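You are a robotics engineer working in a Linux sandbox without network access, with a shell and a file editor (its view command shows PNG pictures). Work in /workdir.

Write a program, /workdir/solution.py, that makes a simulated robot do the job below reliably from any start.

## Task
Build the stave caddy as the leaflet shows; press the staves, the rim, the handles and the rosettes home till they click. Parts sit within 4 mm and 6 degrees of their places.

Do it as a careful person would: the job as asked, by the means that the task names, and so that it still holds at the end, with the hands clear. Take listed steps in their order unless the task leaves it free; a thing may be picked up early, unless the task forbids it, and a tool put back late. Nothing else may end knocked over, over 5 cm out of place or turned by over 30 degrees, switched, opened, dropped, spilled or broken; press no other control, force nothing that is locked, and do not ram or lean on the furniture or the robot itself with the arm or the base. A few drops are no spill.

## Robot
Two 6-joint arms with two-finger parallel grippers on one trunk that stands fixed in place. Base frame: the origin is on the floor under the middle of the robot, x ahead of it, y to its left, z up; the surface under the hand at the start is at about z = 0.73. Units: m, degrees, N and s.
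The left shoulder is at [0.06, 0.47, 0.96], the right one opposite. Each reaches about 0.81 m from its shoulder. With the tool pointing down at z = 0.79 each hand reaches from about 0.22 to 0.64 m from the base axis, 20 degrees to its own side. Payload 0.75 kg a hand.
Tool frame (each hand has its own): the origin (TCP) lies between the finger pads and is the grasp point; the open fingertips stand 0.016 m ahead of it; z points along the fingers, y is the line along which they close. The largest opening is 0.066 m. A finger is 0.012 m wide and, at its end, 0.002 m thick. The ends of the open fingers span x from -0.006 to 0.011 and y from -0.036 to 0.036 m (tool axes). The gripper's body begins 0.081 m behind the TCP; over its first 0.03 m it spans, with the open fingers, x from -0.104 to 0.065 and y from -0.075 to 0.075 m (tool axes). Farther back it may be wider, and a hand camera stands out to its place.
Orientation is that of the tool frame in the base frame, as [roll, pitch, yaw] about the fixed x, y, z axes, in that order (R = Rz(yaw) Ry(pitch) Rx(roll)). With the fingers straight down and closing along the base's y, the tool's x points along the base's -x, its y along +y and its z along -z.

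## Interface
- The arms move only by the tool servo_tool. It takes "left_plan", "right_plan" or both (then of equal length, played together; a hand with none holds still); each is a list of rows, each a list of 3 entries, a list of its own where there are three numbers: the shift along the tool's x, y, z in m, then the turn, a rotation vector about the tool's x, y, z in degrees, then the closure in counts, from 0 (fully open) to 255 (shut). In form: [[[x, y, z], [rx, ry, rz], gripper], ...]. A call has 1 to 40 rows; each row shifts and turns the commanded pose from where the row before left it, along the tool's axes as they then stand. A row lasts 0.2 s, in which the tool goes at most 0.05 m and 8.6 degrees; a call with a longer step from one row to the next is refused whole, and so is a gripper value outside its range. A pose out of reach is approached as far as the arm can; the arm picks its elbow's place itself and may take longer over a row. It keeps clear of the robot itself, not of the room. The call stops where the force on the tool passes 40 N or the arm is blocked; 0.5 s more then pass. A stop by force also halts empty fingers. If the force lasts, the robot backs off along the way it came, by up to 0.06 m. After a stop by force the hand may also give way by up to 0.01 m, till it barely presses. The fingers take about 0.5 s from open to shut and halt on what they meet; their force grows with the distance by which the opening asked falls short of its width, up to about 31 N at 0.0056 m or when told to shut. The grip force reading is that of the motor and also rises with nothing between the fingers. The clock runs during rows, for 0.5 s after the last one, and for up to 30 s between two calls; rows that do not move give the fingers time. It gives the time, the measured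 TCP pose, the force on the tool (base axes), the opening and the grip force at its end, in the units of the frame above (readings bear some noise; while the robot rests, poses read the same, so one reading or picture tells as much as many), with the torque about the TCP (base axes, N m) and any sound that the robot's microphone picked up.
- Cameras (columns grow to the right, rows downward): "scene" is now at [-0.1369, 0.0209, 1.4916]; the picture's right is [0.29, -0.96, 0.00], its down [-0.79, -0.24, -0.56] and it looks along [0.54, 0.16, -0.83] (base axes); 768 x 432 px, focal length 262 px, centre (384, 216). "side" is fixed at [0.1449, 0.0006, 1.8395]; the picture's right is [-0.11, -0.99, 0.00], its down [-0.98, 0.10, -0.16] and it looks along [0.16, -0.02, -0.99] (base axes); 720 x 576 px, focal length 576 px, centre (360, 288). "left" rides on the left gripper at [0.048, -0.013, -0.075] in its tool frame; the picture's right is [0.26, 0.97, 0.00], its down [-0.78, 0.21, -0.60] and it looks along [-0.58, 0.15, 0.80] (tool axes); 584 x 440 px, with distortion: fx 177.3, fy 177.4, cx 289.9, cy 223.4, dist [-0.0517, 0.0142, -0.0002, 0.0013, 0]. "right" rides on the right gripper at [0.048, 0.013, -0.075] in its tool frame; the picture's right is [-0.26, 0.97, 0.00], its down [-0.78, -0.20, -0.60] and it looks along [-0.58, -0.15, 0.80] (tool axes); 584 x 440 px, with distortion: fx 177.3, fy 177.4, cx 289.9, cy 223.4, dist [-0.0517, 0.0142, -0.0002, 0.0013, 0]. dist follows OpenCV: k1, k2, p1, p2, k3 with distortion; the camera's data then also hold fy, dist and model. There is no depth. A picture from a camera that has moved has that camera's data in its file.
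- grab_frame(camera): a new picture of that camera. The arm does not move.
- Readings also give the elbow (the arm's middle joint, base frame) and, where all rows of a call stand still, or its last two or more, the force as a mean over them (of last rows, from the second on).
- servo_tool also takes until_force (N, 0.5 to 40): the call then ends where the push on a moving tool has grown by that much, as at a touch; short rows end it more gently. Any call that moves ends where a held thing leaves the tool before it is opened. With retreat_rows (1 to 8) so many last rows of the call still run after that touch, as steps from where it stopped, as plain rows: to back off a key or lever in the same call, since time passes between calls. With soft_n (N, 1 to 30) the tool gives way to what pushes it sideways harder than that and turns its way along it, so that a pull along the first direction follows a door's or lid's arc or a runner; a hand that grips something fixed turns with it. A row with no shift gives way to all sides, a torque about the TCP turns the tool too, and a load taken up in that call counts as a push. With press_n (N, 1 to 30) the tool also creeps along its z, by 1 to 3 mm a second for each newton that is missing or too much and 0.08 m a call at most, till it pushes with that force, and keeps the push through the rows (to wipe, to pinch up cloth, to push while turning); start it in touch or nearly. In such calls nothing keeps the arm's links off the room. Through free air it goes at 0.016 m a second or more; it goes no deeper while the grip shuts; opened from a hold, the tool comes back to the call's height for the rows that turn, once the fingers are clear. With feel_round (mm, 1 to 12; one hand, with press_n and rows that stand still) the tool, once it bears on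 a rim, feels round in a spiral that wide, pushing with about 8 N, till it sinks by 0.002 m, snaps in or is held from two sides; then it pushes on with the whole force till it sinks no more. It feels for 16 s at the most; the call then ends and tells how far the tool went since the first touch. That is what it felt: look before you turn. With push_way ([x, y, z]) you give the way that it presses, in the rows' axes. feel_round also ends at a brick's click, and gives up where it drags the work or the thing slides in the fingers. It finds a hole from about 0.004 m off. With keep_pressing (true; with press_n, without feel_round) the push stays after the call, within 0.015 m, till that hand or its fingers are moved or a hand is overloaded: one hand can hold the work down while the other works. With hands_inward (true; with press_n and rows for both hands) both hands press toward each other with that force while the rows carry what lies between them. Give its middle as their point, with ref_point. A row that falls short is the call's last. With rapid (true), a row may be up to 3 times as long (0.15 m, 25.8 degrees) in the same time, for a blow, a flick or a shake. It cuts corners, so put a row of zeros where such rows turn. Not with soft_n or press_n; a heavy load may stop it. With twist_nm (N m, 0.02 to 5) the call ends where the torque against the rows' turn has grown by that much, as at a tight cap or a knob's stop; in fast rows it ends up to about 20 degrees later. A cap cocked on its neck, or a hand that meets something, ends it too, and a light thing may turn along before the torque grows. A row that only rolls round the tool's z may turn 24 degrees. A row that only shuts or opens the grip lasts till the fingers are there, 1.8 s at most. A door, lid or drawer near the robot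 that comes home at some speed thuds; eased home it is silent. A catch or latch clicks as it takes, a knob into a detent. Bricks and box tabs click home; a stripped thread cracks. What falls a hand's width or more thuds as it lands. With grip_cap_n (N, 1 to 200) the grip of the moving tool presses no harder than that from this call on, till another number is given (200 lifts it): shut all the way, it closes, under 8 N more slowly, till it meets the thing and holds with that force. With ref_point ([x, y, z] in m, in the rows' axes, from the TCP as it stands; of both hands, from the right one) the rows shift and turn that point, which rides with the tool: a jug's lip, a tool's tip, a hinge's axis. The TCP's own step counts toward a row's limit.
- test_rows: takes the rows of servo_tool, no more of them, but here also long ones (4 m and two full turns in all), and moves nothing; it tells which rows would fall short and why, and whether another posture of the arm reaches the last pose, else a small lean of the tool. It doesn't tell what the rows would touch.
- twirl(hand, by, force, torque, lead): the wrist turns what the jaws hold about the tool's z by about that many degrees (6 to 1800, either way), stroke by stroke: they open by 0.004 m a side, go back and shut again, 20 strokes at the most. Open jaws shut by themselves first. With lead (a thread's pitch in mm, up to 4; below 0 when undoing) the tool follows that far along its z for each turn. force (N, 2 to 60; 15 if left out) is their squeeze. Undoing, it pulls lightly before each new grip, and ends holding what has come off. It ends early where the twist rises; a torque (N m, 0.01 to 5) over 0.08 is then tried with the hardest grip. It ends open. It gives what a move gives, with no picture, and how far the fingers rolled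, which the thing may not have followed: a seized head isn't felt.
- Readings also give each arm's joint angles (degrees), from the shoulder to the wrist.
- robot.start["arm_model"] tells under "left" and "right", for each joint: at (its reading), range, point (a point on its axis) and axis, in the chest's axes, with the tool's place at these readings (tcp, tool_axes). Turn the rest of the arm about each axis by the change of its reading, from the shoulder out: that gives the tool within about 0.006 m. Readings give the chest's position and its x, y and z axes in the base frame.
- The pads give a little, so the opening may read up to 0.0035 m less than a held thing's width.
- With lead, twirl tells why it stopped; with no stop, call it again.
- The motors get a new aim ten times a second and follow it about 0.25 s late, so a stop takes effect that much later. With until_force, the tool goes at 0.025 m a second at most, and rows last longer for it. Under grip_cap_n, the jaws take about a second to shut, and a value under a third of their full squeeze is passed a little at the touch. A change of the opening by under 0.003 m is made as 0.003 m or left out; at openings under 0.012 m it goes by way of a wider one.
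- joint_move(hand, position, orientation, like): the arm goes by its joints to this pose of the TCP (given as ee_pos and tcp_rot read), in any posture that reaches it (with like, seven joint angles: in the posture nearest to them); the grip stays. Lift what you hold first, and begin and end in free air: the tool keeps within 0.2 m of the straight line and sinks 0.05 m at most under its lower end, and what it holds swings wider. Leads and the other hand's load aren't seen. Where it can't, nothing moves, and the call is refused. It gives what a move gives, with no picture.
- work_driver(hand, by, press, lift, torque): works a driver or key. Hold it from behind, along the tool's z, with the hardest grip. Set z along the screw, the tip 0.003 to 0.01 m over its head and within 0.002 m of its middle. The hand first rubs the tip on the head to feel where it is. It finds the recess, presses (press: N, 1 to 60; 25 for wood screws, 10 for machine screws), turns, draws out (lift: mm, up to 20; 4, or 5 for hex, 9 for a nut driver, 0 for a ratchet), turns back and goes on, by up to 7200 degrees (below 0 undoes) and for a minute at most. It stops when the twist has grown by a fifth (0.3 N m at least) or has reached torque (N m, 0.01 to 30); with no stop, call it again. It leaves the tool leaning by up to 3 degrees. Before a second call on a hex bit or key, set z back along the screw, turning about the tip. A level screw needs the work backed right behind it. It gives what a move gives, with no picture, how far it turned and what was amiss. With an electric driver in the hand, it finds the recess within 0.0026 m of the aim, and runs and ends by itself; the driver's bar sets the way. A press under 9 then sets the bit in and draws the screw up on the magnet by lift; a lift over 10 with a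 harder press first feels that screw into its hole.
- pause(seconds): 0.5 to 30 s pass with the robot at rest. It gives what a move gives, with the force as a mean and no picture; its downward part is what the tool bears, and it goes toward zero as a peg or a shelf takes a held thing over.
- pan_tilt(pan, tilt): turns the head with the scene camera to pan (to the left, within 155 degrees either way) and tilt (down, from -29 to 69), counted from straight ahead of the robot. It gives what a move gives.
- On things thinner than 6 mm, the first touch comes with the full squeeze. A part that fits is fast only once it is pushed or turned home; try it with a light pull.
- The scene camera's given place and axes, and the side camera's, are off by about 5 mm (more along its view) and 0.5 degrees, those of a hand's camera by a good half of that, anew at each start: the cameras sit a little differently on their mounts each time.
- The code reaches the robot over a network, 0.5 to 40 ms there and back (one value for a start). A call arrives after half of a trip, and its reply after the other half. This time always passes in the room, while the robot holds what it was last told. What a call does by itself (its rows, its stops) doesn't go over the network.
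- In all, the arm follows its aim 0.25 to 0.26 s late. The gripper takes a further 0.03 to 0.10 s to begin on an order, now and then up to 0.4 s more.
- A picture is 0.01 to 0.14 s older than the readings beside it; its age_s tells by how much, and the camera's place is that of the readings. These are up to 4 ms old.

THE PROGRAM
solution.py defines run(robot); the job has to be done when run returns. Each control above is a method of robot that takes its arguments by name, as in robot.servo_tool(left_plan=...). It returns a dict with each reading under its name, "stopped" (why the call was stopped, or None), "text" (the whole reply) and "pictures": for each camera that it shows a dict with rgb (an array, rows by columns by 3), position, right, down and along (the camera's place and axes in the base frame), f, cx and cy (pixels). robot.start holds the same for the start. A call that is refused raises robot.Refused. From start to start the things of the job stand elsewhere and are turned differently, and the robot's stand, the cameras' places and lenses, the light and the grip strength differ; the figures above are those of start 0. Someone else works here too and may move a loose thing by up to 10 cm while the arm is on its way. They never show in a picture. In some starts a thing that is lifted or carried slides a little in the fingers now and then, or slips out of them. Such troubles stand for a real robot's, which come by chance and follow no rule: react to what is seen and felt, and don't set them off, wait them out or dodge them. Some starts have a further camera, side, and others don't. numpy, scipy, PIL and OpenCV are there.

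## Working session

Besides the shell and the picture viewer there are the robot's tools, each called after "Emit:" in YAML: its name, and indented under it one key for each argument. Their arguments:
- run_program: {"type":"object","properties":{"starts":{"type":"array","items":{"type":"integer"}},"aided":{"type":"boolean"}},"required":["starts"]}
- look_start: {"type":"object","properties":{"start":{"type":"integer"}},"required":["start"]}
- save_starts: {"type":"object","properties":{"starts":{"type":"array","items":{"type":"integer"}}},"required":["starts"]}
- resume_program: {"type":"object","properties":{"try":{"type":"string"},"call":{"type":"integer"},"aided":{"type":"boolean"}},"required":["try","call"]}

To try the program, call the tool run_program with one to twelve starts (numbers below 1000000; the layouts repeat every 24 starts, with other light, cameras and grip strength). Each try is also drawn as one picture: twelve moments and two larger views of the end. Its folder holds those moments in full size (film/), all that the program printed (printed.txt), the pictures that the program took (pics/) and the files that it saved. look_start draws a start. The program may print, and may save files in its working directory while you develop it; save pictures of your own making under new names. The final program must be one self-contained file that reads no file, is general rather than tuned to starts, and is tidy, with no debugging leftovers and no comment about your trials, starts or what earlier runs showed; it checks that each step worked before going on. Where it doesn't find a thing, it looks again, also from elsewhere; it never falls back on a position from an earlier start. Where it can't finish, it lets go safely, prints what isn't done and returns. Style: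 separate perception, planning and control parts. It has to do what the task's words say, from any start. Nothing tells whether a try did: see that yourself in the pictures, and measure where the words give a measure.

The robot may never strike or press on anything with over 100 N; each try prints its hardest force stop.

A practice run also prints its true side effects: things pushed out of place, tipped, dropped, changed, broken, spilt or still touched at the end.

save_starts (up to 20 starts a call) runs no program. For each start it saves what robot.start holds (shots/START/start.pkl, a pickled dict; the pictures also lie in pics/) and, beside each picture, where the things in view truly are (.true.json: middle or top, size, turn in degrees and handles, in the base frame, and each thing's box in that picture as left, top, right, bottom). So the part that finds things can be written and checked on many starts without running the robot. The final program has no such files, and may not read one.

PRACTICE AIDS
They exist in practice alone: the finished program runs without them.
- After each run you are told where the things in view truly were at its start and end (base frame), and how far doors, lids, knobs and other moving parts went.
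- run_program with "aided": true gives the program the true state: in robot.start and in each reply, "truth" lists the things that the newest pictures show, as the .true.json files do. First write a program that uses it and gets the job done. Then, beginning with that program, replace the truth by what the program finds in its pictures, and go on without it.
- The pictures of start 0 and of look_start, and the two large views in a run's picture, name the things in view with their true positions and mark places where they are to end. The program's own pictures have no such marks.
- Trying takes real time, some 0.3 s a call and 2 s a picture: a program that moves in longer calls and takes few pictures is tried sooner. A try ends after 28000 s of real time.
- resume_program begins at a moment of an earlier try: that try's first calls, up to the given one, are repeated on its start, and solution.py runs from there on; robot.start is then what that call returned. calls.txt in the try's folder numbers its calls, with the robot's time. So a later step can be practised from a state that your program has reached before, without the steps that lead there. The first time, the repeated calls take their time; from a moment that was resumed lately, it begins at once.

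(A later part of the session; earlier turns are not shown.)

```bash
cd /workdir/dev; cat src/50_control.py src/60_plan.py src/70_job.py devlog.py e3.py
```

```text
# ======================================================================================
# Control
# ======================================================================================

STIFFNESS = np.array([43.0, 265.0, 227.0, 10.4, 37.0, 10.4])
# How far each joint's aim lies beyond the joint while it turns down (first row) or up;
# for the shoulder, per metre of reach.
TRAILS = np.array([[-0.27, -4.0, -0.8, -0.15, -0.3, -0.25], [0.27, -1.1, 0.0, 0.15, -0.05, 0.25]])
OPEN = 66 * MM


class Arm:
    """Drives one arm to true poses, allowing for the sag and the friction of its soft joints."""

    def __init__(self, robot, name):
        self.robot, self.name, self.chain = robot, name, Chain(name)
        self.closure = 0
        self.take(robot.start)
        self.assume(self.joints)
        self.trails, self.run_up = TRAILS.copy(), np.zeros(6)

    def take(self, reply):
        rotation = Rotation.from_euler("xyz", reply[self.name + "_tcp_rot"], degrees=True).as_matrix()
        self.joints = self.chain.solve(pose(reply[self.name + "_ee_pos"], rotation))
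        self.width = reply[self.name + "_width"]
        self.force = np.array(reply[self.name + "_wrist_force"], float)
        self.reply = reply

    def assume(self, aim):
        """Takes it that the robot's command stands at these joint aims."""
        self.aim, self.command = np.array(aim), self.chain.forward(aim)
        self.goal, self.trail = self.joints.copy(), aim - self.joints

    @property
    def tool(self):
        return self.chain.true_pose(self.joints)

    @property
    def target(self):
        return self.chain.true_pose(self.goal)

    def loading(self, q):
        """Scale of each joint's trail: the shoulder's grows with the reach."""
        wrist = self.chain.links(q)[1][4]
        return np.array([1, np.linalg.norm((wrist - self.chain.shoulder)[:2]), 1, 1, 1, 1])

    def jump(self, tool):
        """Goes to a pose by the joints, after which the robot's aim is known exactly."""
        q = self.chain.joints_for(tool)
        aim = self.chain.forward(q)
        angles = Rotation.from_matrix(aim[:3, :3]).as_euler("xyz", degrees=True)
        self.take(self.robot.joint_move(hand=self.name, position=aim[:3, 3].tolist(), orientation=angles.tolist(),
                                        like=np.insert(q, 2, 0.0).tolist()))
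        self.assume(q)

    def rows_to(self, aim, eased):
        """Rows that take the robot's command to these joint aims; eased rows slow down towards the end."""
        start, end = self.command, self.chain.forward(aim)
        distance, angle = gap(start, end)
        count = int(max(distance / 0.047, angle / 8.2)) + 1
        shares = list(np.arange(1, count + 1) / count)
        while eased and (1 - ([0] + shares)[-2]) * (distance + angle * 2 * MM) > 1.5 * MM:
            shares.insert(-1, (1 + ([0] + shares)[-2]) / 2)
        rows = []
        for share in shares:
            step = inverse(self.command) @ blend(start, end, share)
            shift, turn = np.round(step[:3, 3], 4), np.round(to_rotvec(step[:3, :3]), 2)
            rows.append([shift.tolist(), turn.tolist(), self.closure])
            self.command = self.command @ pose(shift, from_rotvec(turn))
        self.aim = np.array(aim)
        return rows

    def send(self, aims, rest=1, **options):
        """Plays these joint aims as rows and waits for some rows more."""
        rows = [row for k, aim in enumerate(aims) for row in self.rows_to(aim, k == len(aims) - 1)]
        rows += [[[0, 0, 0], [0, 0, 0], self.closure]] * rest
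        for first in range(0, len(rows), 40):
            self.take(self.robot.servo_tool(**{self.name + "_plan": rows[first:first + 40]}, **options))
            if self.reply["stopped"]:
                self.assume(self.joints + self.trail)
                raise Trouble("the %s arm was stopped: %s" % (self.name, self.reply["stopped"]))

    def aims_along(self, waypoints, stride):
        """Joint aims for straight lines through the waypoints, each ahead of its joint by the trail."""
        aims, start = [], self.target
        self.run_up = np.zeros(6)
        for end in waypoints:
            distance, angle = gap(start, end)
            count = int(max(distance / stride, angle / 7.5)) + 1
            for k in range(count):
                q = self.chain.joints_for(blend(start, end, (k + 1) / count))
                step = q - self.goal
                self.run_up = np.where(step * self.run_up > 0, self.run_up + step, step)
                wanted = np.where(step > 0, self.trails[1], self.trails[0]) * self.loading(q)
                self.trail = self.trail + (wanted - self.trail) * np.clip(np.abs(self.run_up) / 0.05 - 0.5, 0, 1)
                self.goal = q
                aims.append(q + self.trail)
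            start = end
        return aims

    def move(self, *waypoints, stride=0.04, rest=1, free=True):
        """Moves through the waypoints; in free air, learns the trails from where it has got to."""
        self.send(self.aims_along(waypoints, stride), rest)
        if free:
            self.goal, self.trail = self.joints.copy(), self.aim - self.joints
            surprise = np.clip(self.trail / self.loading(self.goal) - self.trails, -1, 1)
            self.trails += 0.35 * surprise * [self.run_up < -0.07, self.run_up > 0.07]

    def settle(self, tool, point=(0, 0, 0), within=0.7 * MM, tries=5):
        """Moves until a point of the tool is where this pose puts it."""
        for _ in range(tries):
            distance = np.linalg.norm(apply(self.tool, point) - apply(tool, point))
            if distance < within and gap(self.tool, tool)[1] < 0.7:
                break
            self.move(tool, stride=0.01)

    def grip(self, width, **options):
        self.closure = int(round(np.clip(255 * (1 - width / OPEN), 0, 255)))
        self.send([], rest=4, **options)

    def strain(self, q, point, force):
        """By how much the aims must lie beyond the joints to push with this force at a point."""
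        return np.degrees(self.chain.levers(q + self.chain.offsets, point) @ force / STIFFNESS)

    def press(self, tool, point, force, rows=3):
        """Holds a pose and pushes with this force (base axes) at a point of the tool."""
        aim = self.aims_along([tool], 1.0)[-1] + self.strain(self.goal, apply(tool, point), force)
        self.send(np.linspace(self.aim, aim, rows + 1)[1:], rest=1)

    def look(self):
        picture = self.robot.grab_frame(camera=self.name)["pictures"][self.name]
        view = View(picture, self.tool @ self.chain.mount(), self.joints.copy(), self.width)
        mask_fingers(view, self.chain.mount())
        return view

# ======================================================================================
# Planning
# ======================================================================================

SAFE_HEIGHT = 0.875


def viewpoint(chain, target, distance, turn=0.0, lean=0.0, side=0.0, floor=SAFE_HEIGHT):
    """A tool pose from which the camera has the target in its clear view; None if there is none."""
    out = bearing(target - chain.shoulder)
    for back, extra in itertools.product((0, 0.03, 0.06, 0.1), range(0, 60, 4)):
        rotation = from_rotvec(side * heading(out)) @ hand_down(out + turn, lean + extra, out)
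        eye = target - (distance + back) * rotation @ unit([-0.1, 0, 1])
        tool = pose(eye - rotation @ chain.mount()[:3, 3], rotation)
        if tool[2, 3] > floor and eye[0] > 0.2 and chain.margin(tool) > 3:
            return tool
    return None

# ======================================================================================
# The job
# ======================================================================================

# Distance, turn, lean and side lean of the views in which an arm learns its offsets.
LEARNING_VIEWS = [(0.22, 0, 0, 0), (0.21, -45, 10, 0), (0.21, 0, 10, -22), (0.21, 45, 10, 0), (0.21, 0, 10, 22),
                  (0.24, 0, 35, 0), (0.28, 20, 0, 0)]
PLATE_HEIGHTS = {"base": BASE_TOP, "rim": TRAY + RIM_THICKNESS}


class Job:
    def __init__(self, robot):
        self.left, self.right = Arm(robot, "left"), Arm(robot, "right")
        self.records, self.outlines = [], {}
        self.places = {}

    def home(self, arm):
        return pose((0.33, -0.36 * arm.chain.side, 1.0), hand_down(20 * arm.chain.side))

    def look_at(self, arm, target, *how, **more):
        """Pictures the target; None if the arm cannot get such a view."""
        tool = viewpoint(arm.chain, np.asarray(target, float), *how, **more)
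        if tool is None:
            return None
        arm.move(tool)
        return arm.look()

    def sweep(self, arm, spots):
        """Overviews of these spots of the table, one after the other."""
        for (x, y), turn in zip(spots, itertools.cycle((0, -30, 25))):
            view = self.look_at(arm, (x, y, TRAY), 0.3, turn)
            if view is not None:
                yield view

    def learn(self, arm, name, spots, views):
        """Finds a plate and pictures it from several sides, for the arm's calibration."""
        z, taken = PLATE_HEIGHTS[name], []
        for view in self.sweep(arm, spots):
            taken.append(view)
            sighting = sight_plates(view, z).get(name)
            if sighting:
                break
        else:
            raise Trouble("the %s is not to be seen" % name)
        self.records.append((arm.chain, name, z, sighting))
        for how in views:
            view = self.look_at(arm, sighting.plate[:3, 3], *how)
            if view is not None:
                taken.append(view)
                found = sight_plates(view, z).get(name)
                if found:
                    sighting = found
                    self.records.append((arm.chain, name, z, found))
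        if arm.chain not in self.outlines:
            arm.chain.mount_error, self.outlines[arm.chain] = sight_fingers(arm.chain, taken)
        plates = calibrate(self.records, self.outlines)
        for (_, kind, height, _), plate in zip(self.records, plates):
            self.places[kind] = levelled(plate, height)
        return plates

    def get_ready(self):
        for arm in (self.left, self.right):
            arm.jump(self.home(arm))
        middle = [(0.44, 0.0), (0.32, 0.0), (0.55, 0.0), (0.44, 0.12), (0.44, -0.12)]
        self.learn(self.right, "base", middle, LEARNING_VIEWS)
        right = [(0.33, -0.22), (0.25, -0.25), (0.43, -0.25), (0.33, -0.35), (0.33, -0.1)]
        self.learn(self.right, "rim", right, LEARNING_VIEWS[:4])
        self.right.move(self.home(self.right))
        return self.learn(self.left, "base", [self.places["base"][:2, 3]] + middle, LEARNING_VIEWS)

# ---------------- development harness (not part of the final program) ----------------
import pickle, time, os, traceback
np.set_printoptions(suppress=True, linewidth=200, precision=2)
LOG = open("log.txt", "w")
REC = dict(calls=[], views=[], notes=[])
def log(*a):
    print("[%d]" % Spy.n, *a, file=LOG); LOG.flush()
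class Spy:
    n = 0
    truth = {}
    def __init__(self, robot):
        self.r = robot; self.start = robot.start; self.Refused = robot.Refused
        Spy.truth = robot.start.get("truth"); Spy.last_truth = Spy.truth
    def __getattr__(self, name):
        def call(**kw):
            r = getattr(self.r, name)(**kw); Spy.n += 1
            if r.get("truth") and name == "grab_frame": Spy.last_truth = r["truth"]
            REC["calls"].append((Spy.n, name, {k: v for k, v in kw.items() if not k.endswith("_plan")}, {k: v for k, v in r.items() if k not in ("pictures",)}))
            extra = [l for l in r.get("text", "").split("\n") if l and not l.startswith(("left_", "right_", "time_s", "chest", "head pan", "right joints", "left joints"))]
            if name != "grab_frame" and extra: log("   >>", " | ".join(extra)[:300])
            return r
        return call
_look, _send = Arm.look, Arm.send
def look(self, *a, **k):
    v = _look(self, *a, **k); v.n = Spy.n; v.truth = Spy.last_truth
    REC["views"].append(dict(n=Spy.n, hand=self.name, joints=v.joints, width=v.width, camera=v.camera, offsets=self.chain.offsets.copy(), mount=self.chain.mount_error.copy(), truth=Spy.last_truth))
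    return v
def send(self, aims, *a, **k):
    try: _send(self, aims, *a, **k)
    finally: REC["notes"].append(("send", Spy.n, self.name, np.array(aims), self.aim.copy(), self.joints.copy(), self.goal.copy(), self.trail.copy(), self.trails.copy(), None, self.force.copy(), self.width))
Arm.look, Arm.send = look, send
def save_rec(): pickle.dump(REC, open("rec.pkl", "wb"))
def things(name, truth=None): return [t for t in (truth or Spy.last_truth or []) if name in t["name"]]

def checkpoint(job, tag):
    log("checkpoint", tag)
    class P(pickle.Pickler):
        def persistent_id(self, o): return "robot" if isinstance(o, Spy) else None
        def reducer_override(self, o):
            if isinstance(o, View): return (View.__new__, (View,), {k: (None if k in ("rgb", "free") else {} if k == "cache" else v) for k, v in o.__dict__.items()})
            return NotImplemented
    import sys, types
    m = sys.modules.setdefault(__name__, types.ModuleType(__name__)); m.__dict__.update({k: v for k, v in globals().items() if isinstance(v, type)})
    with open("ck_%d.pkl" % Spy.n, "wb") as f: P(f).dump(job)
def restore(robot, path):
    class U(pickle.Unpickler):
        def persistent_load(self, i): return robot
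        def find_class(self, m, n): return globals()[n] if n in globals() and isinstance(globals()[n], type) and not m.startswith(("numpy", "scipy")) else super().find_class(m, n)
    Spy.n = int(path.split("_")[-1][:-4])
    return U(open(path, "rb")).load()

def run(robot):
    robot = Spy(robot)
    try:
        job = Job(robot); P = job.get_ready()
        for (c, n, z, s), p in zip(job.records, P): log(c.side, n, len(s.holes), p[:3, 3] * 1000, round(wrap(yaw_of(p), 180), 2), round(tilt_of(p), 2))
        log("truth", things("base", robot.start["truth"]))
        for a in (job.left, job.right): log(a.chain.offsets, a.chain.mount_error)
        checkpoint(job, "ready")
        a = job.left
        for v in job.sweep(a, [(0.42, 0.28), (0.33, 0.33), (0.5, 0.33)]): pass
        for t in things("band", robot.start["truth"]):
            job.look_at(a, t["centre"], 0.22)
        a.move(job.home(a))
        a = job.right
        for v in job.sweep(a, [(0.42, -0.3), (0.33, -0.38), (0.53, -0.3)]): pass
        S = np.mean([t["centre"] for t in things("stave", robot.start["truth"])], 0)
        for t in (-25, 25): job.look_at(a, S, 0.24, t, 15)
        job.look_at(a, things("pad", robot.start["truth"])[0]["centre"], 0.2)
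        rng = np.random.default_rng(0)
        for i in range(5):
            T = pose(job.places["base"][:3, 3] * [0, 1, 0] + [0.33, 0, 0.9] + rng.uniform(-.04, .04, 3) * [1, 1, .1], hand_down(55, 15))
            a.move(T); e = [gap(a.tool, T)[0]]
            for k in range(4): a.move(T); e.append(gap(a.tool, T)[0])
            T = shifted(T, [0, 0, -0.008]); a.move(T, stride=0.004)
            log("settle", np.array(e) * 1000, "down", (a.tool - T)[:3, 3] * 1000)
        log(a.trails)
    except Exception:
        log(traceback.format_exc()); print(traceback.format_exc()[-400:])
    finally:
        save_rec()
```

```bash
cd /workdir/dev; cat src/20_view.py src/30_holes.py src/35_calib.py
```

```text
# ======================================================================================
# Perception: pictures
# ======================================================================================

class View:
    """A picture with its lens and the pose of its camera."""

    def __init__(self, picture, camera=None, joints=None, width=None):
        self.rgb = np.asarray(picture["rgb"], np.float32)
        self.focal = np.array([picture["f"], picture.get("fy", picture["f"])], float)
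        self.centre = np.array([picture["cx"], picture["cy"]], float)
        self.dist = np.array(picture.get("dist", np.zeros(5)), float)
        if camera is None:
            axes = np.column_stack([picture["right"], picture["down"], picture["along"]])
            camera = pose(picture["position"], Rotation.from_matrix(axes).as_matrix())
        self.camera, self.joints, self.width = camera, joints, width
        self.free = np.ones(self.rgb.shape[:2], np.float32)
        self.cache = {}

    @property
    def eye(self):
        return self.camera[:3, 3]

    def project(self, points, camera=None):
        camera = self.camera if camera is None else camera
        p = (np.asarray(points) - camera[:3, 3]) @ camera[:3, :3]
        depth = np.maximum(p[..., 2], 1e-4)
        x, y = p[..., 0] / depth, p[..., 1] / depth
        k1, k2, p1, p2, _ = self.dist
        r2 = np.minimum(x * x + y * y, 6.0)
        k = 1 + k1 * r2 + k2 * r2 * r2
        u = x * k + 2 * p1 * x * y + p2 * (r2 + 2 * x * x)
        v = y * k + p1 * (r2 + 2 * y * y) + 2 * p2 * x * y
        return np.stack([u, v], -1) * self.focal + self.centre

    def rays(self, pixels):
        matrix = np.array([[self.focal[0], 0, self.centre[0]], [0, self.focal[1], self.centre[1]], [0, 0, 1]])
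        pixels = np.asarray(pixels, float)
        flat = cv2.undistortPoints(pixels.reshape(-1, 1, 2), matrix, self.dist)[:, 0]
        rays = unit(np.column_stack([flat, np.ones(len(flat))])) @ self.camera[:3, :3].T
        return rays.reshape(pixels.shape[:-1] + (3,))

    def on_level(self, pixels, z):
        """The points at height z that these pixels show."""
        rays = self.rays(pixels)
        return self.eye + rays * ((z - self.eye[2]) / np.minimum(rays[..., 2], -1e-3))[..., None]

    def read(self, pixels, image=None):
        """Values of the picture, or of another layer of it, between the pixels; zero outside."""
        pixels = np.asarray(pixels)
        count = pixels.size // 2
        flat = np.zeros((-(-count // 1024) * 1024, 2), np.float32)
        flat[:count] = np.clip(pixels.reshape(-1, 2), -1e4, 1e4)
        image = self.rgb if image is None else image
        values = cv2.remap(image, flat.reshape(-1, 1024, 2), None, cv2.INTER_LINEAR)
        return values.reshape((-1,) + image.shape[2:])[:count].reshape(pixels.shape[:-1] + image.shape[2:])

    def shows(self, points):
        """Which points lie in the picture and clear of the fingers."""
        return self.read(self.project(points), self.free) > 0.99


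def gauss_newton(residuals, start, rounds=6, step=1e-3):
    """Least squares for small, well-scaled problems."""
    x = np.array(start, float)
    for _ in range(rounds):
        r = residuals(x)
        jacobian = np.column_stack([(residuals(x + step * e) - r) / step for e in np.eye(len(x))])
        change = np.linalg.lstsq(jacobian, -r, rcond=None)[0]
        x += change
        if np.abs(change).max() < 2e-3:
            break
    return x


def soften(errors, scale):
    """Errors in units of scale, with the large ones made to count little."""
    e = errors / scale
    return np.sign(e) * 2 * np.sqrt(np.log1p(e * e / 4))


# ======================================================================================
# Perception: the hand's own fingers
# ======================================================================================

# Outline edges of the finger on the tool's +y side, from its inner face (mm), the side on
# which the background lies, and the number of points to check on each.
FINGER_EDGES = [((9.36, 5.30, 9.38), (16.54, 20.48, -26.12), 1, 12),
                ((2.68, 0.08, 16.89), (-2.10, 0.08, 16.43), -1, 5),
                ((-5.12, 0.93, 7.83), (-23.49, 6.00, -43.57), -1, 14)]
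FINGER_HULLS = [[(7.5, 0, 18), (7.5, 3, 18), (-6, 0, 18), (-6, 3, 18), (18, 23, -28), (18, 4, -28),
                 (-30, 6, -58), (-30, 30, -58)],
                [(19, 4, -28), (19, 24, -28), (25, 6, -37), (25, 28, -37), (27, 6, -48), (27, 30, -48),
                 (-30, 6, -58), (-30, 45, -58), (25, 6, -68), (25, 45, -68)]]
MOUNT_SPREAD = np.array([3.0, 3.0, 3.0, 0.3, 0.3, 0.3])


def finger_outline(view, mount, shifts=np.zeros(3)):
    """Pixels on the outline of both fingers, and the normals that point to the background."""
    pixels, normals = [], []
    for side in (-1, 1):
        for a, b, outward, count in FINGER_EDGES:
            points = (np.linspace(a, b, count) * MM + [0, view.width / 2, 0]) * [1, side, 1]
            u = view.project(points - shifts[..., None, :], mount)
            t = unit(np.gradient(u, axis=-2))
            pixels.append(u)
            normals.append(t[..., ::-1] * [1, -1] * outward * side)
    return np.concatenate(pixels, -2), np.concatenate(normals, -2)


def mask_fingers(view, mount):
    """Marks what the fingers and the gripper's body hide."""
    for side, hull in itertools.product((-1, 1), FINGER_HULLS):
        corners = (np.array(hull) * MM + [0, view.width / 2, 0]) * [1, side, 1]
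        outline = cv2.convexHull(np.round(view.project(corners, mount)).astype(np.int32))
        cv2.fillConvexPoly(view.free, outline, 0)
    view.free[345:] = 0
    view.free = cv2.erode(view.free, np.ones((3, 3), np.uint8))


def sight_fingers(chain, views):
    """The mount error that the open fingers show, and their measured outline."""
    view = views[0]
    light = np.mean([v.rgb.max(2) for v in views], axis=0)
    shifts = np.array(list(itertools.product(range(-11, 12), repeat=3)), float)
    u, n = finger_outline(view, chain.nominal_mount, shifts * MM)
    outside = np.minimum(view.read(u + 1.5 * n, light), view.read(u + 5 * n, light))
    scores = np.clip(outside - view.read(u - 1.5 * n, light), -60, 90).sum(1)
    fits = []
    for _ in range(4):
        best = shifts[scores.argmax()]
        scores[np.linalg.norm(shifts - best, axis=1) < 4] = -np.inf
        error = np.r_[best, 0, 0, 0]
        for reach in (2.5, 1.5, 1.0):
            outline = trace_fingers(view, chain.mount(error), light, reach)
            error = gauss_newton(lambda e: np.r_[finger_errors(chain, outline, e), e / MOUNT_SPREAD], error, 3)
        close = np.abs(finger_errors(chain, outline, error)) < 1.5
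        fits.append((outline[2][close].sum(), error, outline))
    return max(fits, key=lambda f: f[0])[1:]


def trace_fingers(view, mount, light, reach):
    """The dark-to-light edges next to the expected outline, and a weight for each."""
    u, n = finger_outline(view, mount)
    steps = np.arange(-reach - 2, reach + 2.01, 0.25)
    profiles = view.read(u[:, None] + n[:, None] * steps[:, None], light)
    first = (profiles[:, 12:-4] - profiles[:, 4:-12]).argmax(1)
    windows = np.array([p[k:k + 17] for p, k in zip(profiles, first)])
    low, high = windows[:, :2].mean(1), windows[:, -2:].mean(1)
    share = np.clip((high[:, None] - windows) / np.maximum(high - low, 1)[:, None], 0, 1)
    edge = u + n * (steps[first] + 0.25 * (share.sum(1) - 0.5))[:, None]
    return view, edge, np.clip((high - low - 25) / 40, 0, 1)


def finger_errors(chain, outline, mount_error):
    view, edge, weight = outline
    u, n = finger_outline(view, chain.mount(mount_error))
    return soften(((edge - u) * n).sum(1), 0.25) * weight


# ======================================================================================
# Perception: drilled plates and the arms' calibration
# ======================================================================================

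def dark_spots(view):
    """Column, row and area of each dark, oval spot on a light ground."""
    if "spots" in view.cache:
        return view.cache["spots"]
    grey = view.rgb.mean(2)
    ground = cv2.morphologyEx(grey, cv2.MORPH_CLOSE, cv2.getStructuringElement(cv2.MORPH_ELLIPSE, (25, 25)))
    ratio = view.cache["ratio"] = grey / np.maximum(ground, 1)
    _, labels, boxes, _ = cv2.connectedComponentsWithStats(((ratio < 0.65) & (ground > 60)).astype(np.uint8))
    spots = []
    for label, (x, y, w, h, area) in enumerate(boxes):
        if not 5 < area < 500 or min(x, y, grey.shape[1] - x - w, grey.shape[0] - y - h) < 3:
            continue
        window = np.s_[y - 2:y + h + 2, x - 2:x + w + 2]
        near = cv2.dilate((labels[window] == label).astype(np.uint8), np.ones((3, 3)))
        m = cv2.moments(np.clip((0.85 - ratio[window]) / 0.4, 0, 1) * near)
        oval = 4 * np.pi * np.sqrt(max(m["mu20"] * m["mu02"] - m["mu11"] ** 2, 1e-9)) / m["m00"]
        if m["m00"] > 0.75 * oval and view.free[window][near > 0].min() > 0:
            spots.append((x - 2 + m["m10"] / m["m00"], y - 2 + m["m01"] / m["m00"], m["m00"]))
    view.cache["spots"] = np.array(spots).reshape(-1, 3)
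    return view.cache["spots"]


def spots_on_level(view, z):
    """The dark spots as pixels, as points at height z, and their diameters there."""
    spots = dark_spots(view)
    if len(spots) == 0:
        return np.zeros((0, 2)), np.zeros((0, 3)), np.zeros(0)
    points, across, down = (view.on_level(spots[:, :2] + d, z) for d in ((0, 0), (1, 0), (0, 1)))
    sizes = np.sqrt(4 / np.pi * spots[:, 2] * np.abs(np.cross(across - points, down - points)[:, 2]))
    near = np.linalg.norm(points - view.eye, axis=1) < 0.6
    return spots[near, :2], points[near], sizes[near]


class Sighting:
    """Holes of a plate in one picture, and the plate's pose that follows from them."""

    def __init__(self, view, holes, pixels, plate):
        self.view, self.holes, self.pixels = view, holes, pixels
        self.plate = nudged(plate, gauss_newton(lambda d: self.errors(nudged(plate, d)).ravel(), np.zeros(6)))
        self.miss = np.sqrt(np.mean(self.errors(self.plate) ** 2))

    def errors(self, plate, camera=None):
        return self.view.project(apply(plate, self.holes), camera) - self.pixels


def pattern_guesses(points, pattern, slack):
    """Placements of a flat pattern on points, the best first: which of its holes lie on which point."""
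    p, m = points[:, 0] + 1j * points[:, 1], pattern[:, 0] + 1j * pattern[:, 1]
    i, j = np.nonzero(~np.eye(len(p), dtype=bool))
    guesses = []
    for a, b in itertools.combinations(range(len(m)), 2):
        scale = (p[j] - p[i]) / (m[b] - m[a])
        fits = np.abs(np.abs(scale) - 1) < slack
        if abs(m[b] - m[a]) < 0.07 or not fits.any():
            continue
        placed = p[i[fits], None] + scale[fits, None] * (m - m[a])
        distances = np.abs(placed[..., None] - p)
        scores = np.clip(1 - (distances.min(2) / 0.012) ** 2, 0, 1).sum(1)
        for k in np.argsort(-scores)[:3]:
            origin = placed[k, 0] - scale[fits][k] * m[0]
            guesses.append((scores[k], origin, np.degrees(np.angle(scale[fits][k])), distances[k]))
    guesses.sort(key=lambda g: -g[0])
    return [g[1:] for g in guesses if g[0] > 4.5]


def sight_plates(view, z, least=8):
    """The plates at about height z that show their stave holes, by kind: "base" and "rim"."""
    pixels, points, diameters = spots_on_level(view, z)
    fitting = (diameters > 6.5 * MM) & (diameters < 14 * MM)
    pixels, points = pixels[fitting], points[fitting]
    plates = {}
    if len(points) < least:
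        return plates
    for origin, yaw, distances in pattern_guesses(points, STAVE_HOLES, 0.25)[:60]:
        plate, limit = flat_pose(origin.real, origin.imag, z, yaw), 0.009
        if any(np.linalg.norm((s.plate - plate)[:2, 3]) < 0.07 for s in plates.values()):
            continue
        for _ in range(3):
            found = distances.min(1) < limit
            if found.sum() < 5:
                break
            sighting = Sighting(view, STAVE_HOLES[found], pixels[distances.argmin(1)[found]], plate)
            plate, limit = sighting.plate, 1.5
            distances = np.linalg.norm(view.project(apply(plate, STAVE_HOLES))[:, None] - pixels, axis=2)
        else:
            if found.sum() >= least and sighting.miss < 0.35 and tilt_of(plate) < 15:
                small_holes = apply(plate, RIM_HOLES[10:])
                dark = view.read(view.project(small_holes), view.cache["ratio"])[view.shows(small_holes)] < 0.75
                plates.setdefault("rim" if dark.sum() > 0.6 * len(dark) else "base", sighting)
    return plates


def levelled(plate, z):
    return flat_pose(plate[0, 3], plate[1, 3], z, yaw_of(plate))


def turned_like(plate, other):
    """A plate looks the same after half a turn: of its two poses, the one nearer to the other."""
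    return plate if abs(wrap(yaw_of(plate) - yaw_of(other))) < 90 else plate @ flat_pose(0, 0, 0, 180)


OFFSET_SPREAD = np.array([1.0, 1.0, 1.5, 4.0, 4.0, 4.0])


def calibrate(records, outlines):
    """Sets the joint offsets and camera mounts that make the sighted plates lie flat and keep still.

    A record holds a chain, a plate's name, its height and a sighting; outlines are those of each
    chain's fingers. A plate that was moved between two sightings only loses that one tie.
    Returns by how much each sighting misses its height.
    """
    chains = list(outlines)
    seen = [inverse(s.view.camera) @ s.plate for _, _, _, s in records]
    heights = np.array([z for _, _, z, _ in records])
    names = [name for _, name, _, _ in records]
    ties = [(i, names.index(name, i + 1)) for i, name in enumerate(names) if name in names[i + 1:]]

    def plates(x):
        own = dict(zip(chains, x.reshape(-1, 12)))
        mounts = {chain: chain.mount(own[chain][6:]) for chain in chains}
        return np.array([chain.forward(s.view.joints + own[chain][:6]) @ mounts[chain] @ plate
                         for (chain, _, _, s), plate in zip(records, seen)])

    def residuals(x, slack):
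        p = plates(x)
        parts = [soften(p[:, 2, 3] - heights, 0.5 * MM * slack), soften(p[:, :2, 2].ravel(), 0.004 * slack)]
        for i, j in ties:
            turn = wrap(yaw_of(p[i]) - yaw_of(p[j]), 180)
            parts.append(soften(np.r_[(p[i, :2, 3] - p[j, :2, 3]) / MM, 2 * turn], 0.5 * slack))
        for chain, own in zip(chains, x.reshape(-1, 12)):
            parts += [own[:6] / OFFSET_SPREAD, own[6:] / MOUNT_SPREAD, finger_errors(chain, outlines[chain], own[6:])]
        return np.concatenate(parts)

    x = np.concatenate([np.r_[chain.offsets, chain.mount_error] for chain in chains])
    for slack in (12, 4, 1):
        x = gauss_newton(lambda x: residuals(x, slack), x, rounds=3)
    for chain, own in zip(chains, x.reshape(-1, 12)):
        chain.offsets, chain.mount_error = own[:6], own[6:]
    return plates(x)
```

```bash
cd /workdir/dev; cat src/40_edges.py src/42_staves.py off.py; cat t2.py; cat plot.py | head -30
```

```text
# ======================================================================================
# Perception: outlines
# ======================================================================================

def edge_strength(view, points, tangents):
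    """How clearly an edge runs through each point along its tangent (-1 to 1), and whether it shows."""
    if "edges" not in view.cache:
        fine = cv2.resize(np.log(view.rgb + 25), None, fx=2, fy=2, interpolation=cv2.INTER_CUBIC)
        fine = cv2.GaussianBlur(fine, (0, 0), 0.9)
        gx, gy = cv2.Sobel(fine, cv2.CV_32F, 1, 0) / 4, cv2.Sobel(fine, cv2.CV_32F, 0, 1) / 4
        view.cache["edges"] = np.dstack([(gx * gx).mean(2), (gx * gy).mean(2), (gy * gy).mean(2)])
    pixels = view.project(points)
    tx, ty = np.moveaxis(unit(view.project(points + tangents * MM) - pixels), -1, 0)
    xx, xy, yy = np.moveaxis(view.read(2 * pixels + 0.5, view.cache["edges"]), -1, 0)
    along = np.sqrt(np.maximum(xx * tx * tx + 2 * xy * tx * ty + yy * ty * ty, 0))
    across = np.sqrt(np.maximum(xx + yy - along * along, 0))
    shown = view.read(pixels, view.free) > 0.99
    return shown * (across - along) / (across + 0.06), shown


def cord_edges(view, centres, tangents, radius, flat=None):
    """Edge strengths on both sides of a round cord, or of one drawn out by the vector flat."""
    side = unit(np.cross(tangents, centres - view.eye))
    offset = radius * side
    if flat is not None:
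        offset = offset + np.sign((side * flat).sum(-1, keepdims=True)) * flat
    return edge_strength(view, np.stack([centres + offset, centres - offset]), tangents)


def rod_score(views, feet, tops, count=8):
    """How clearly the views show both sides of staves that run from these feet to these tops."""
    shares = np.linspace(0, 1, count)[:, None]
    centres = feet[..., None, :] + shares * (tops - feet)[..., None, :]
    total, weight = 0.0, 0.0
    for view in views:
        strength, shown = cord_edges(view, centres, unit(tops - feet)[..., None, :], STAVE_RADIUS)
        sides = strength.sum(-1)
        total = total + 0.5 * sides.mean(0) + 0.5 * sides.min(0)
        weight = weight + shown.sum(-1).mean(0)
    return total / np.maximum(weight, 0.7 * count)


def standing_score(views, places, low, high):
    """rod_score for upright staves, between two heights."""
    flat = np.asarray(places)[..., :3] * [1, 1, 0]
    return rod_score(views, flat + low * UP, flat + high * UP)


def climb(score, start, steps, rounds=5):
    """Searches ever finer grids about the best parameters so far; returns them and their score."""
    best, steps = np.array(start, float), np.array(steps, float)
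    reach = range(-2, 3) if len(best) <= 3 else range(-1, 2)
    grid = np.array(list(itertools.product(reach, repeat=len(best))))
    for _ in range(rounds):
        trials = best + grid * steps
        scores = score(trials)
        best, steps = trials[scores.argmax()], steps * (0.5 if len(best) <= 3 else 0.7)
    return best, scores.max()


def laid_out(trials, points, shift=True):
    """A model's points (or, without shift, its directions) for each trial of x, y and yaw."""
    turned = (points[:, 0] + 1j * points[:, 1]) * np.exp(1j * np.radians(trials[:, 2:3]))
    if shift:
        turned = turned + trials[:, :1] + 1j * trials[:, 1:2]
    return np.stack([turned.real, turned.imag, np.broadcast_to(points[:, 2], turned.shape)], -1)


def trial_of(place):
    return np.array([place[0, 3], place[1, 3], yaw_of(place)])


class Chart:
    """A grid on a level plane, for looking at the table from straight above."""

    def __init__(self, middle, half, z, cell):
        self.cell = cell
        steps = np.arange(-round(half / cell), round(half / cell) + 1) * cell
        self.points = np.stack(np.broadcast_arrays(middle[0] + steps[None, :], middle[1] + steps[:, None], z), -1)

    def of(self, view, layer=None):
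        return view.read(view.project(self.points), layer)

    def stencil(self, paint, half, yaw):
        """A small chart of a model, turned by yaw; paint gives its value at a model's x and y."""
        steps = np.arange(-round(half / self.cell), round(half / self.cell) + 1) * self.cell
        local = (steps[None, :] + 1j * steps[:, None]) * np.exp(-1j * np.radians(yaw))
        return paint(local.real, local.imag).astype(np.float32)

    def matches(self, layer, paint, half, yaws, count, apart):
        """The best places (x, y, yaw, score) of a stencil on a layer, no two closer than apart."""
        layer = layer.astype(np.float32)
        maps = np.array([cv2.filter2D(layer, -1, self.stencil(paint, half, yaw), borderType=cv2.BORDER_CONSTANT)
                         for yaw in yaws])
        best, which, found = maps.max(0), maps.argmax(0), []
        for _ in range(count):
            cell = np.unravel_index(best.argmax(), best.shape)
            found.append((*self.points[cell][:2], yaws[which[cell]], best[cell]))
            best[np.linalg.norm(self.points - self.points[cell], axis=2) < apart] = -np.inf
        return found


def box_distance(x, y, half_x, half_y, radius=0.0):
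    """Distance beyond the outline of a rectangle with rounded corners; negative inside."""
    dx, dy = np.abs(x) - half_x + radius, np.abs(y) - half_y + radius
    return np.hypot(np.maximum(dx, 0), np.maximum(dy, 0)) + np.minimum(np.maximum(dx, dy), 0) - radius


# ======================================================================================
# Perception: the parts
# ======================================================================================

RACK_PLACES = np.array([(x, y, 0) for x in (-22.5, 22.5) for y in (100, 50, 0, -50, -100)]) * MM
RACKED = (TRAY + 0.024, TRAY + STAVE_LENGTH - 0.003)


def find_rack(views, middle):
    """The pose of the stave rack, by its two rows of staves, and how clearly each stave shows."""
    chart = Chart(middle, 0.24, 0.0, 1.6 * MM)
    layer = np.concatenate([standing_score(views, rows, *RACKED) for rows in np.array_split(chart.points, 6)])
    layer = cv2.dilate(layer.astype(np.float32), np.ones((3, 3)))

    def paint(x, y):
        return (np.hypot(x[..., None] - RACK_PLACES[:, 0], y[..., None] - RACK_PLACES[:, 1]) < 1.6 * MM).any(-1)

    def score(trials):
        return standing_score(views, laid_out(trials, RACK_PLACES), *RACKED).mean(1)

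    guesses = chart.matches(layer, paint, 0.11, np.arange(-45, 45.1, 1.5), 4, 0.006)
    best = max((climb(score, guess[:3], (MM, MM, 0.6), 4) for guess in guesses), key=lambda fit: fit[1])[0]
    rack = flat_pose(*best[:2], TRAY, best[2])
    return rack, standing_score(views, apply(rack, RACK_PLACES), *RACKED)
from lib import *
import pickle,json,glob,os,time
np.set_printoptions(suppress=True,linewidth=220,precision=2)
def rundir(r): return r if os.path.isdir(r) else sorted(glob.glob(f'/workdir/runs/{r}*'))[0]
import functools
@functools.lru_cache(64)
def rec(r):
    R=pickle.load(open(rundir(r)+'/rec.pkl','rb'))
    for h in ('left','right'):
        fs=sorted((f for f in glob.glob(f'{rundir(r)}/pics/*_{h}.png') if not os.path.basename(f).startswith('000')),key=lambda f:int(os.path.basename(f).split('_')[0]))
        vs=[d for d in R['views'] if d['hand']==h]
        for d,f in zip(vs[::-1],fs[::-1]): d['file']=f
    return R
LENS=dict(f=177.3,fy=177.4,cx=289.9,cy=223.4,dist=[-0.0517,0.0142,-0.0002,0.0013,0])
import geo
_p=geo.start(0)['pictures']['right']; LENS={k:_p[k] for k in LENS}
def chain_of(d):
    ch=Chain(d['hand']); ch.offsets=d['offsets']; ch.mount_error=d['mount']; return ch
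def load(r,d,ch=None):
    rgb=cv2.imread(d['file'])[...,::-1]
    ch=ch or chain_of(d)
    v=View(dict(LENS,rgb=rgb),ch.true_pose(d['joints'])@ch.mount(),d['joints'],d['width']); mask_fingers(v,ch.mount()); v.n=d['n']; v.truth=d.get('truth'); v.chain=ch; v.hand=d['hand']
    return v
def getview(r,n,ch=None): return load(r,[d for d in rec(r)['views'] if d['n']==n][0],ch)
def bgr(v): return np.ascontiguousarray(np.clip(v.rgb if hasattr(v,'rgb') else v,0,255).astype(np.uint8)[...,::-1])
def draw(v,pts=(),scale=2,colour=(0,255,0),im=None,r=1):
    if im is None: im=cv2.resize(bgr(v),None,fx=scale,fy=scale,interpolation=cv2.INTER_CUBIC)
    for u in v.project(np.asarray(pts).reshape(-1,3)) if len(pts) else []:
        if np.abs(u).max()<2000: cv2.circle(im,tuple(int(round(c*16)) for c in (u+0.5)*scale-0.5),r*16,colour,-1,cv2.LINE_AA,4)
    return im
def ortho(v,frame,hx,hy,res=0.25e-3):
    xs=np.arange(-hx,hx,res)+res/2; ys=np.arange(-hy,hy,res)+res/2
    P=np.stack(np.broadcast_arrays(xs[None,:],-ys[:,None],0.),-1)
    u=v.project(apply(frame,P)).astype(np.float32)
    return cv2.remap(bgr(v),u,None,cv2.INTER_CUBIC)
from mont import mont
def things(name,truth): return [t for t in truth or [] if name in t['name']]
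from off import *
ims=[]
for s in (0,1,9,17,23,4):
    run=f'008_start{s}'; R=rec(run); D=[d for d in R['views'] if d['hand']=='right'][-6:]; V=[load(run,d) for d in D]
    T=np.array([t['centre'] for t in things('stave',R['calls'][0][3]['truth'] or D[0]['truth'])])
    for sub in (V[:1],V[3:5]):
        t=time.time(); rack,sc=find_rack(sub,(0.52,-0.3)); print(s,(rack[:2,3]-T.mean(0)[:2])*1000,round(yaw_of(rack),1),sc,round(time.time()-t,1))
    P=apply(rack,RACK_PLACES); ims.append(draw(V[3],np.r_[P+[0,0,0.096],P+[0,0,0.02]],1)[:300])
mont(ims,'/workdir/v/a.png',3)
import numpy as np, cv2
def scatter(series,size=(420,320),title='',lines=False):
    im=np.full((size[1],size[0],3),255,np.uint8)
    X=np.concatenate([s[0] for s in series]);Y=np.concatenate([s[1] for s in series])
    x0,x1,y0,y1=X.min(),X.max()+1e-9,Y.min(),Y.max()+1e-9
    f=lambda x,y:(int(40+(x-x0)/(x1-x0)*(size[0]-50)),int(size[1]-25-(y-y0)/(y1-y0)*(size[1]-45)))
    for t in np.linspace(0,1,5):
        cv2.line(im,f(x0,y0+t*(y1-y0)),f(x1,y0+t*(y1-y0)),(225,225,225));cv2.putText(im,'%.3g'%(y0+t*(y1-y0)),(0,f(0,y0+t*(y1-y0))[1]),0,.35,0)
        cv2.putText(im,'%.3g'%(x0+t*(x1-x0)),(f(x0+t*(x1-x0),0)[0]-14,size[1]-8),0,.35,0)
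    cols=[(255,0,0),(0,0,255),(0,160,0),(0,140,255),(160,0,160),(0,0,0)]
    for k,(x,y) in enumerate(series):
        p=[f(a,b) for a,b in zip(x,y)]
        for a in p: cv2.circle(im,a,2,cols[k%6],-1)
        if lines: cv2.polylines(im,[np.array(p,np.int32)],False,cols[k%6])
    cv2.putText(im,title,(45,12),0,.45,0)
    return im
```

View /workdir/start0/pics/000_side.png

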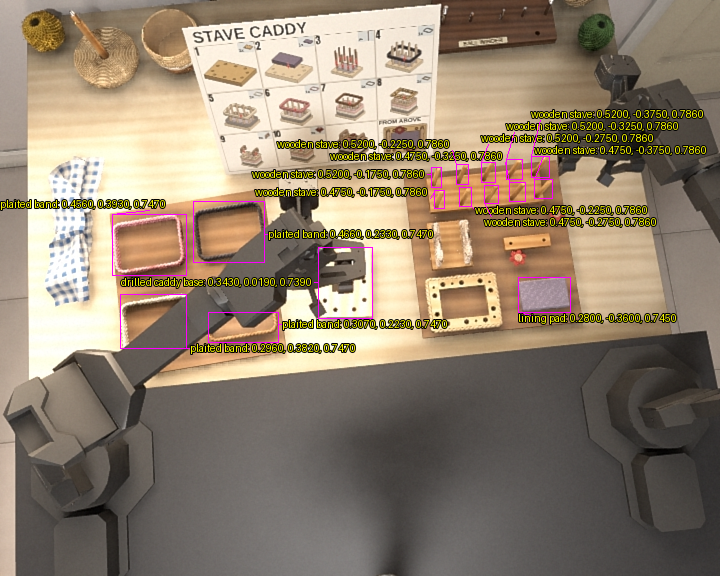

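```bash
cd /workdir; ls -t v | head -60; ls runs; cat shots/0/pics/000_side.true.json | head -40
```

```text
a.png
b.png
003_start0
004_start0
004_start14
004_start2
005_start0
005_start2
006_start0
006_start3
007_start0
008_start0
008_start1
008_start17
008_start23
008_start4
008_start9
009_start0
010_start0
{"time_s": 0.0, "things": [{"name": "drilled caddy base", "centre": [0.343, 0.019, 0.739], "size": [0.136, 0.104, 0.018], "yaw": -5.0, "tilt": 0, "foot_top_z": [0.73, 0.748], "box": [318, 247, 372, 318]}, {"name": "lining pad", "centre": [0.28, -0.36, 0.745], "size": [0.092, 0.058, 0.014], "yaw": -90.0, "tilt": 0, "foot_top_z": [0.738, 0.752], "box": [518, 277, 570, 312]}, {"name": "plaited band", "centre": [0.466, 0.233, 0.747], "size": [0.135, 0.103, 0.018], "yaw": -86.0, "tilt": 0, "foot_top_z": [0.738, 0.756], "box": [193, 201, 264, 262]}, {"name": "plaited band", "centre": [0.296, 0.382, 0.747], "size": [0.135, 0.103, 0.018], "yaw": -86.0, "tilt": 0, "foot_top_z": [0.738, 0.756], "box": [120, 294, 186, 348]}, {"name": "plaited band", "centre": [0.456, 0.393, 0.747], "size": [0.135, 0.103, 0.018], "yaw": -86.0, "tilt": 0, "foot_top_z": [0.738, 0.756], "box": [112, 214, 186, 275]}, {"name": "plaited band", "centre": [0.307, 0.223, 0.747], "size": [0.135, 0.103, 0.018], "yaw": -86.0, "tilt": 0, "foot_top_z": [0.738, 0.756], "box": [208, 312, 278, 342]}, {"name": "wooden stave", "centre": [0.475, -0.175, 0.786], "size": [0.009, 0.009, 0.096], "yaw": -90.0, "tilt": 0, "foot_top_z": [0.738, 0.834], "box": [434, 190, 444, 208]}, {"name": "wooden stave", "centre": [0.475, -0.225, 0.786], "size": [0.009, 0.009, 0.096], "yaw": -90.0, "tilt": 0, "foot_top_z": [0.738, 0.834], "box": [459, 187, 471, 206]}, {"name": "wooden stave", "centre": [0.475, -0.275, 0.786], "size":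 [0.009, 0.009, 0.096], "yaw": -90.0, "tilt": 0, "foot_top_z": [0.738, 0.834], "box": [484, 185, 498, 203]}, {"name": "wooden stave", "centre": [0.475, -0.325, 0.786], "size": [0.009, 0.009, 0.096], "yaw": -90.0, "tilt": 0, "foot_top_z": [0.738, 0.834], "box": [509, 182, 525, 201]}, {"name": "wooden stave", "centre": [0.475, -0.375, 0.786], "size": [0.009, 0.009, 0.096], "yaw": -90.0, "tilt": 0, "foot_top_z": [0.738, 0.834], "box": [534, 179, 552, 198]}, {"name": "wooden stave", "centre": [0.52, -0.175, 0.786], "size": [0.009, 0.009, 0.096], "yaw": -90.0, "tilt": 0, "foot_top_z": [0.738, 0.834], "box": [431, 167, 441, 187]}, {"name": "wooden stave", "centre": [0.52, -0.225, 0.786], "size": [0.009, 0.009, 0.096], "yaw": -90.0, "tilt": 0, "foot_top_z": [0.738, 0.834], "box": [456, 164, 468, 184]}, {"name": "wooden stave", "centre": [0.52, -0.275, 0.786], "size": [0.009, 0.009, 0.096], "yaw": -90.0, "tilt": 0, "foot_top_z": [0.738, 0.834], "box": [481, 162, 495, 182]}, {"name": "wooden stave", "centre": [0.52, -0.325, 0.786], "size": [0.009, 0.009, 0.096], "yaw": -90.0, "tilt": 0, "foot_top_z": [0.738, 0.834], "box": [506, 159, 522, 179]}, {"name": "wooden stave", "centre": [0.52, -0.375, 0.786], "size": [0.009, 0.009, 0.096], "yaw": -90.0, "tilt": 0, "foot_top_z": [0.738, 0.834], "box": [531, 156, 549, 177]}]}
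```

```bash
cd /workdir; ls runs/003_start0/pics runs/004_start0/pics | head -80; ls dev; cat dev/mont.py; sed -n 1,40p dev/geo.py
```

```text
runs/003_start0/pics:
000_left.json
000_left.png
000_right.json
000_right.png
000_scene.json
000_scene.png
000_side.json
000_side.png
028_left.json
028_left.png
030_left.json
030_left.png
033_left.json
033_left.png
036_right.json
036_right.png
039_right.json
039_right.png
041_right.json
041_right.png
043_right.json
043_right.png
045_right.json
045_right.png
048_right.json
048_right.png
051_right.json
051_right.png
053_right.json
053_right.png
056_right.json
056_right.png
058_right.json
058_right.png
060_right.json
060_right.png
062_scene.json
062_scene.png
063_side.json
063_side.png

runs/004_start0/pics:
000_left.json
000_left.png
000_right.json
000_right.png
000_scene.json
000_scene.png
000_side.json
000_side.png
007_right.json
007_right.png
011_right.json
011_right.png
014_right.json
014_right.png
018_right.json
018_right.png
021_right.json
021_right.png
025_right.json
025_right.png
028_right.json
028_right.png
032_right.json
032_right.png
035_right.json
035_right.png
039_right.json
039_right.png
042_right.json
042_right.png
046_right.json
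046_right.png
049_right.json
049_right.png
053_right.json
053_right.png
056_right.json
an2.py
an3.py
an4.py
an5.py
an6.py
an7.py
an8.py
an9.py
build.sh
cal1.pkl
cal1.py
cal2.py
cal3.pkl
cal3.py
cal4.py
ch_006_start0.pkl
ch_006_start3.pkl
devlog.py
e1.py
e2.py
e3.py
e4.py
fing.pkl
fing.py
fing2.py
geo.py
lib.py
m1.py
m2.py
m3.py
m4.py
m5.py
m6.py
m7.py
mont.py
off.py
plot.py
src
t1.py
t2.py
vp.py
x2.py
x_base.py
import sys, cv2, numpy as np, os
def mont(files, out, cols=3, scale=1.0, crop=None):
    ims=[]
    for f in files:
        im=cv2.imread(f) if isinstance(f,str) else f
        if crop: im=im[crop[1]:crop[3],crop[0]:crop[2]]
        im=cv2.resize(im,None,fx=scale,fy=scale,interpolation=cv2.INTER_CUBIC if scale>1 else cv2.INTER_AREA)
        if isinstance(f,str): cv2.putText(im,os.path.basename(f)[:-4],(4,14),0,0.5,(0,255,255),1)
        ims.append(im)
    H=max(i.shape[0] for i in ims); W=max(i.shape[1] for i in ims)
    ims=[cv2.copyMakeBorder(i,0,H-i.shape[0]+2,0,W-i.shape[1]+2,0) for i in ims]
    while len(ims)%cols: ims.append(np.zeros_like(ims[0]))
    cv2.imwrite(out,np.vstack([np.hstack(ims[i:i+cols]) for i in range(0,len(ims),cols)]))
if __name__=='__main__':
    import argparse
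    a=argparse.ArgumentParser(); a.add_argument('files',nargs='+'); a.add_argument('-o',default='/workdir/v/a.png'); a.add_argument('-c',type=int,default=3); a.add_argument('-s',type=float,default=1); a.add_argument('--crop',type=int,nargs=4)
    a=a.parse_args(); mont(a.files,a.o,a.c,a.s,a.crop)
import numpy as np, cv2, pickle, json, glob
def camRt(p):
    R=np.array([p['right'],p['down'],p['along']],float)
    U,_,Vt=np.linalg.svd(R); R=U@Vt
    return R,np.array(p['position'],float)
def KD(p):
    K=np.array([[p['f'],0,p['cx']],[0,p.get('fy',p['f']),p['cy']],[0,0,1.]])
    return K,np.array(p.get('dist',np.zeros(5)),float)
def proj(p,X,Rt=None):
    R,c=Rt or camRt(p); K,D=KD(p)
    Y=(np.asarray(X,float)-c)@R.T
    z=np.maximum(Y[...,2],1e-6); x=Y[...,0]/z; y=Y[...,1]/z
    r2=np.minimum(x*x+y*y,6); k=1+D[0]*r2+D[1]*r2*r2
    xd=x*k+2*D[2]*x*y+D[3]*(r2+2*x*x); yd=y*k+D[2]*(r2+2*y*y)+2*D[3]*x*y
    return np.stack([K[0,0]*xd+K[0,2],K[1,1]*yd+K[1,2]],-1)
def top(p,z,x0,x1,y0,y1,res,Rt=None):
    xs=np.arange(x1,x0,-res); ys=np.arange(y1,y0,-res)
    X=np.stack(np.broadcast_arrays(xs[:,None],ys[None,:],z),-1)
    uv=proj(p,X,Rt).astype(np.float32)
    return cv2.remap(p['rgb'],uv[...,0],uv[...,1],cv2.INTER_CUBIC)
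def start(s): return pickle.load(open(f'/workdir/shots/{s}/start.pkl','rb'))
def truth(s):
    d={}
    for f in glob.glob(f'/workdir/shots/{s}/pics/*.true.json'):
        for t in json.load(open(f))['things']: d[(t['name'],tuple(t['centre']))]=t
    return list(d.values())
from scipy.spatial.transform import Rotation as Rot
from scipy.optimize import least_squares
HOLES=np.array([(x,y,0) for x in(-36,0,36) for y in(-38,38)]+[(x,y,0) for x in(-54,54) for y in(-18,18)])/1000
def Rz(a): return Rot.from_euler('z',a,degrees=True).as_matrix()
def blobs(rgb):
    g=rgb.astype(np.float32).mean(2)
    bg=cv2.morphologyEx(g,cv2.MORPH_CLOSE,cv2.getStructuringElement(cv2.MORPH_ELLIPSE,(25,25)))
    r=g/np.maximum(bg,1)
    n,lab,st,cen=cv2.connectedComponentsWithStats(((r<0.65)&(bg>70)).astype(np.uint8))
    out=[]
    for i in range(1,n):
        if not 6<st[i,4]<500: continue
        x,y,w,h,_=st[i]
        if x<3 or y<3 or x+w>rgb.shape[1]-3 or y+h>rgb.shape[0]-3: continue
```

```bash
cd /workdir/dev; python3 mont.py ../runs/003_start0/pics/0{28,30,33}_left.png ../runs/003_start0/pics/0{36,39,41,43,45,48,51,53,56}_right.png -c 4 -s 0.7
```

```text
(no output)
```

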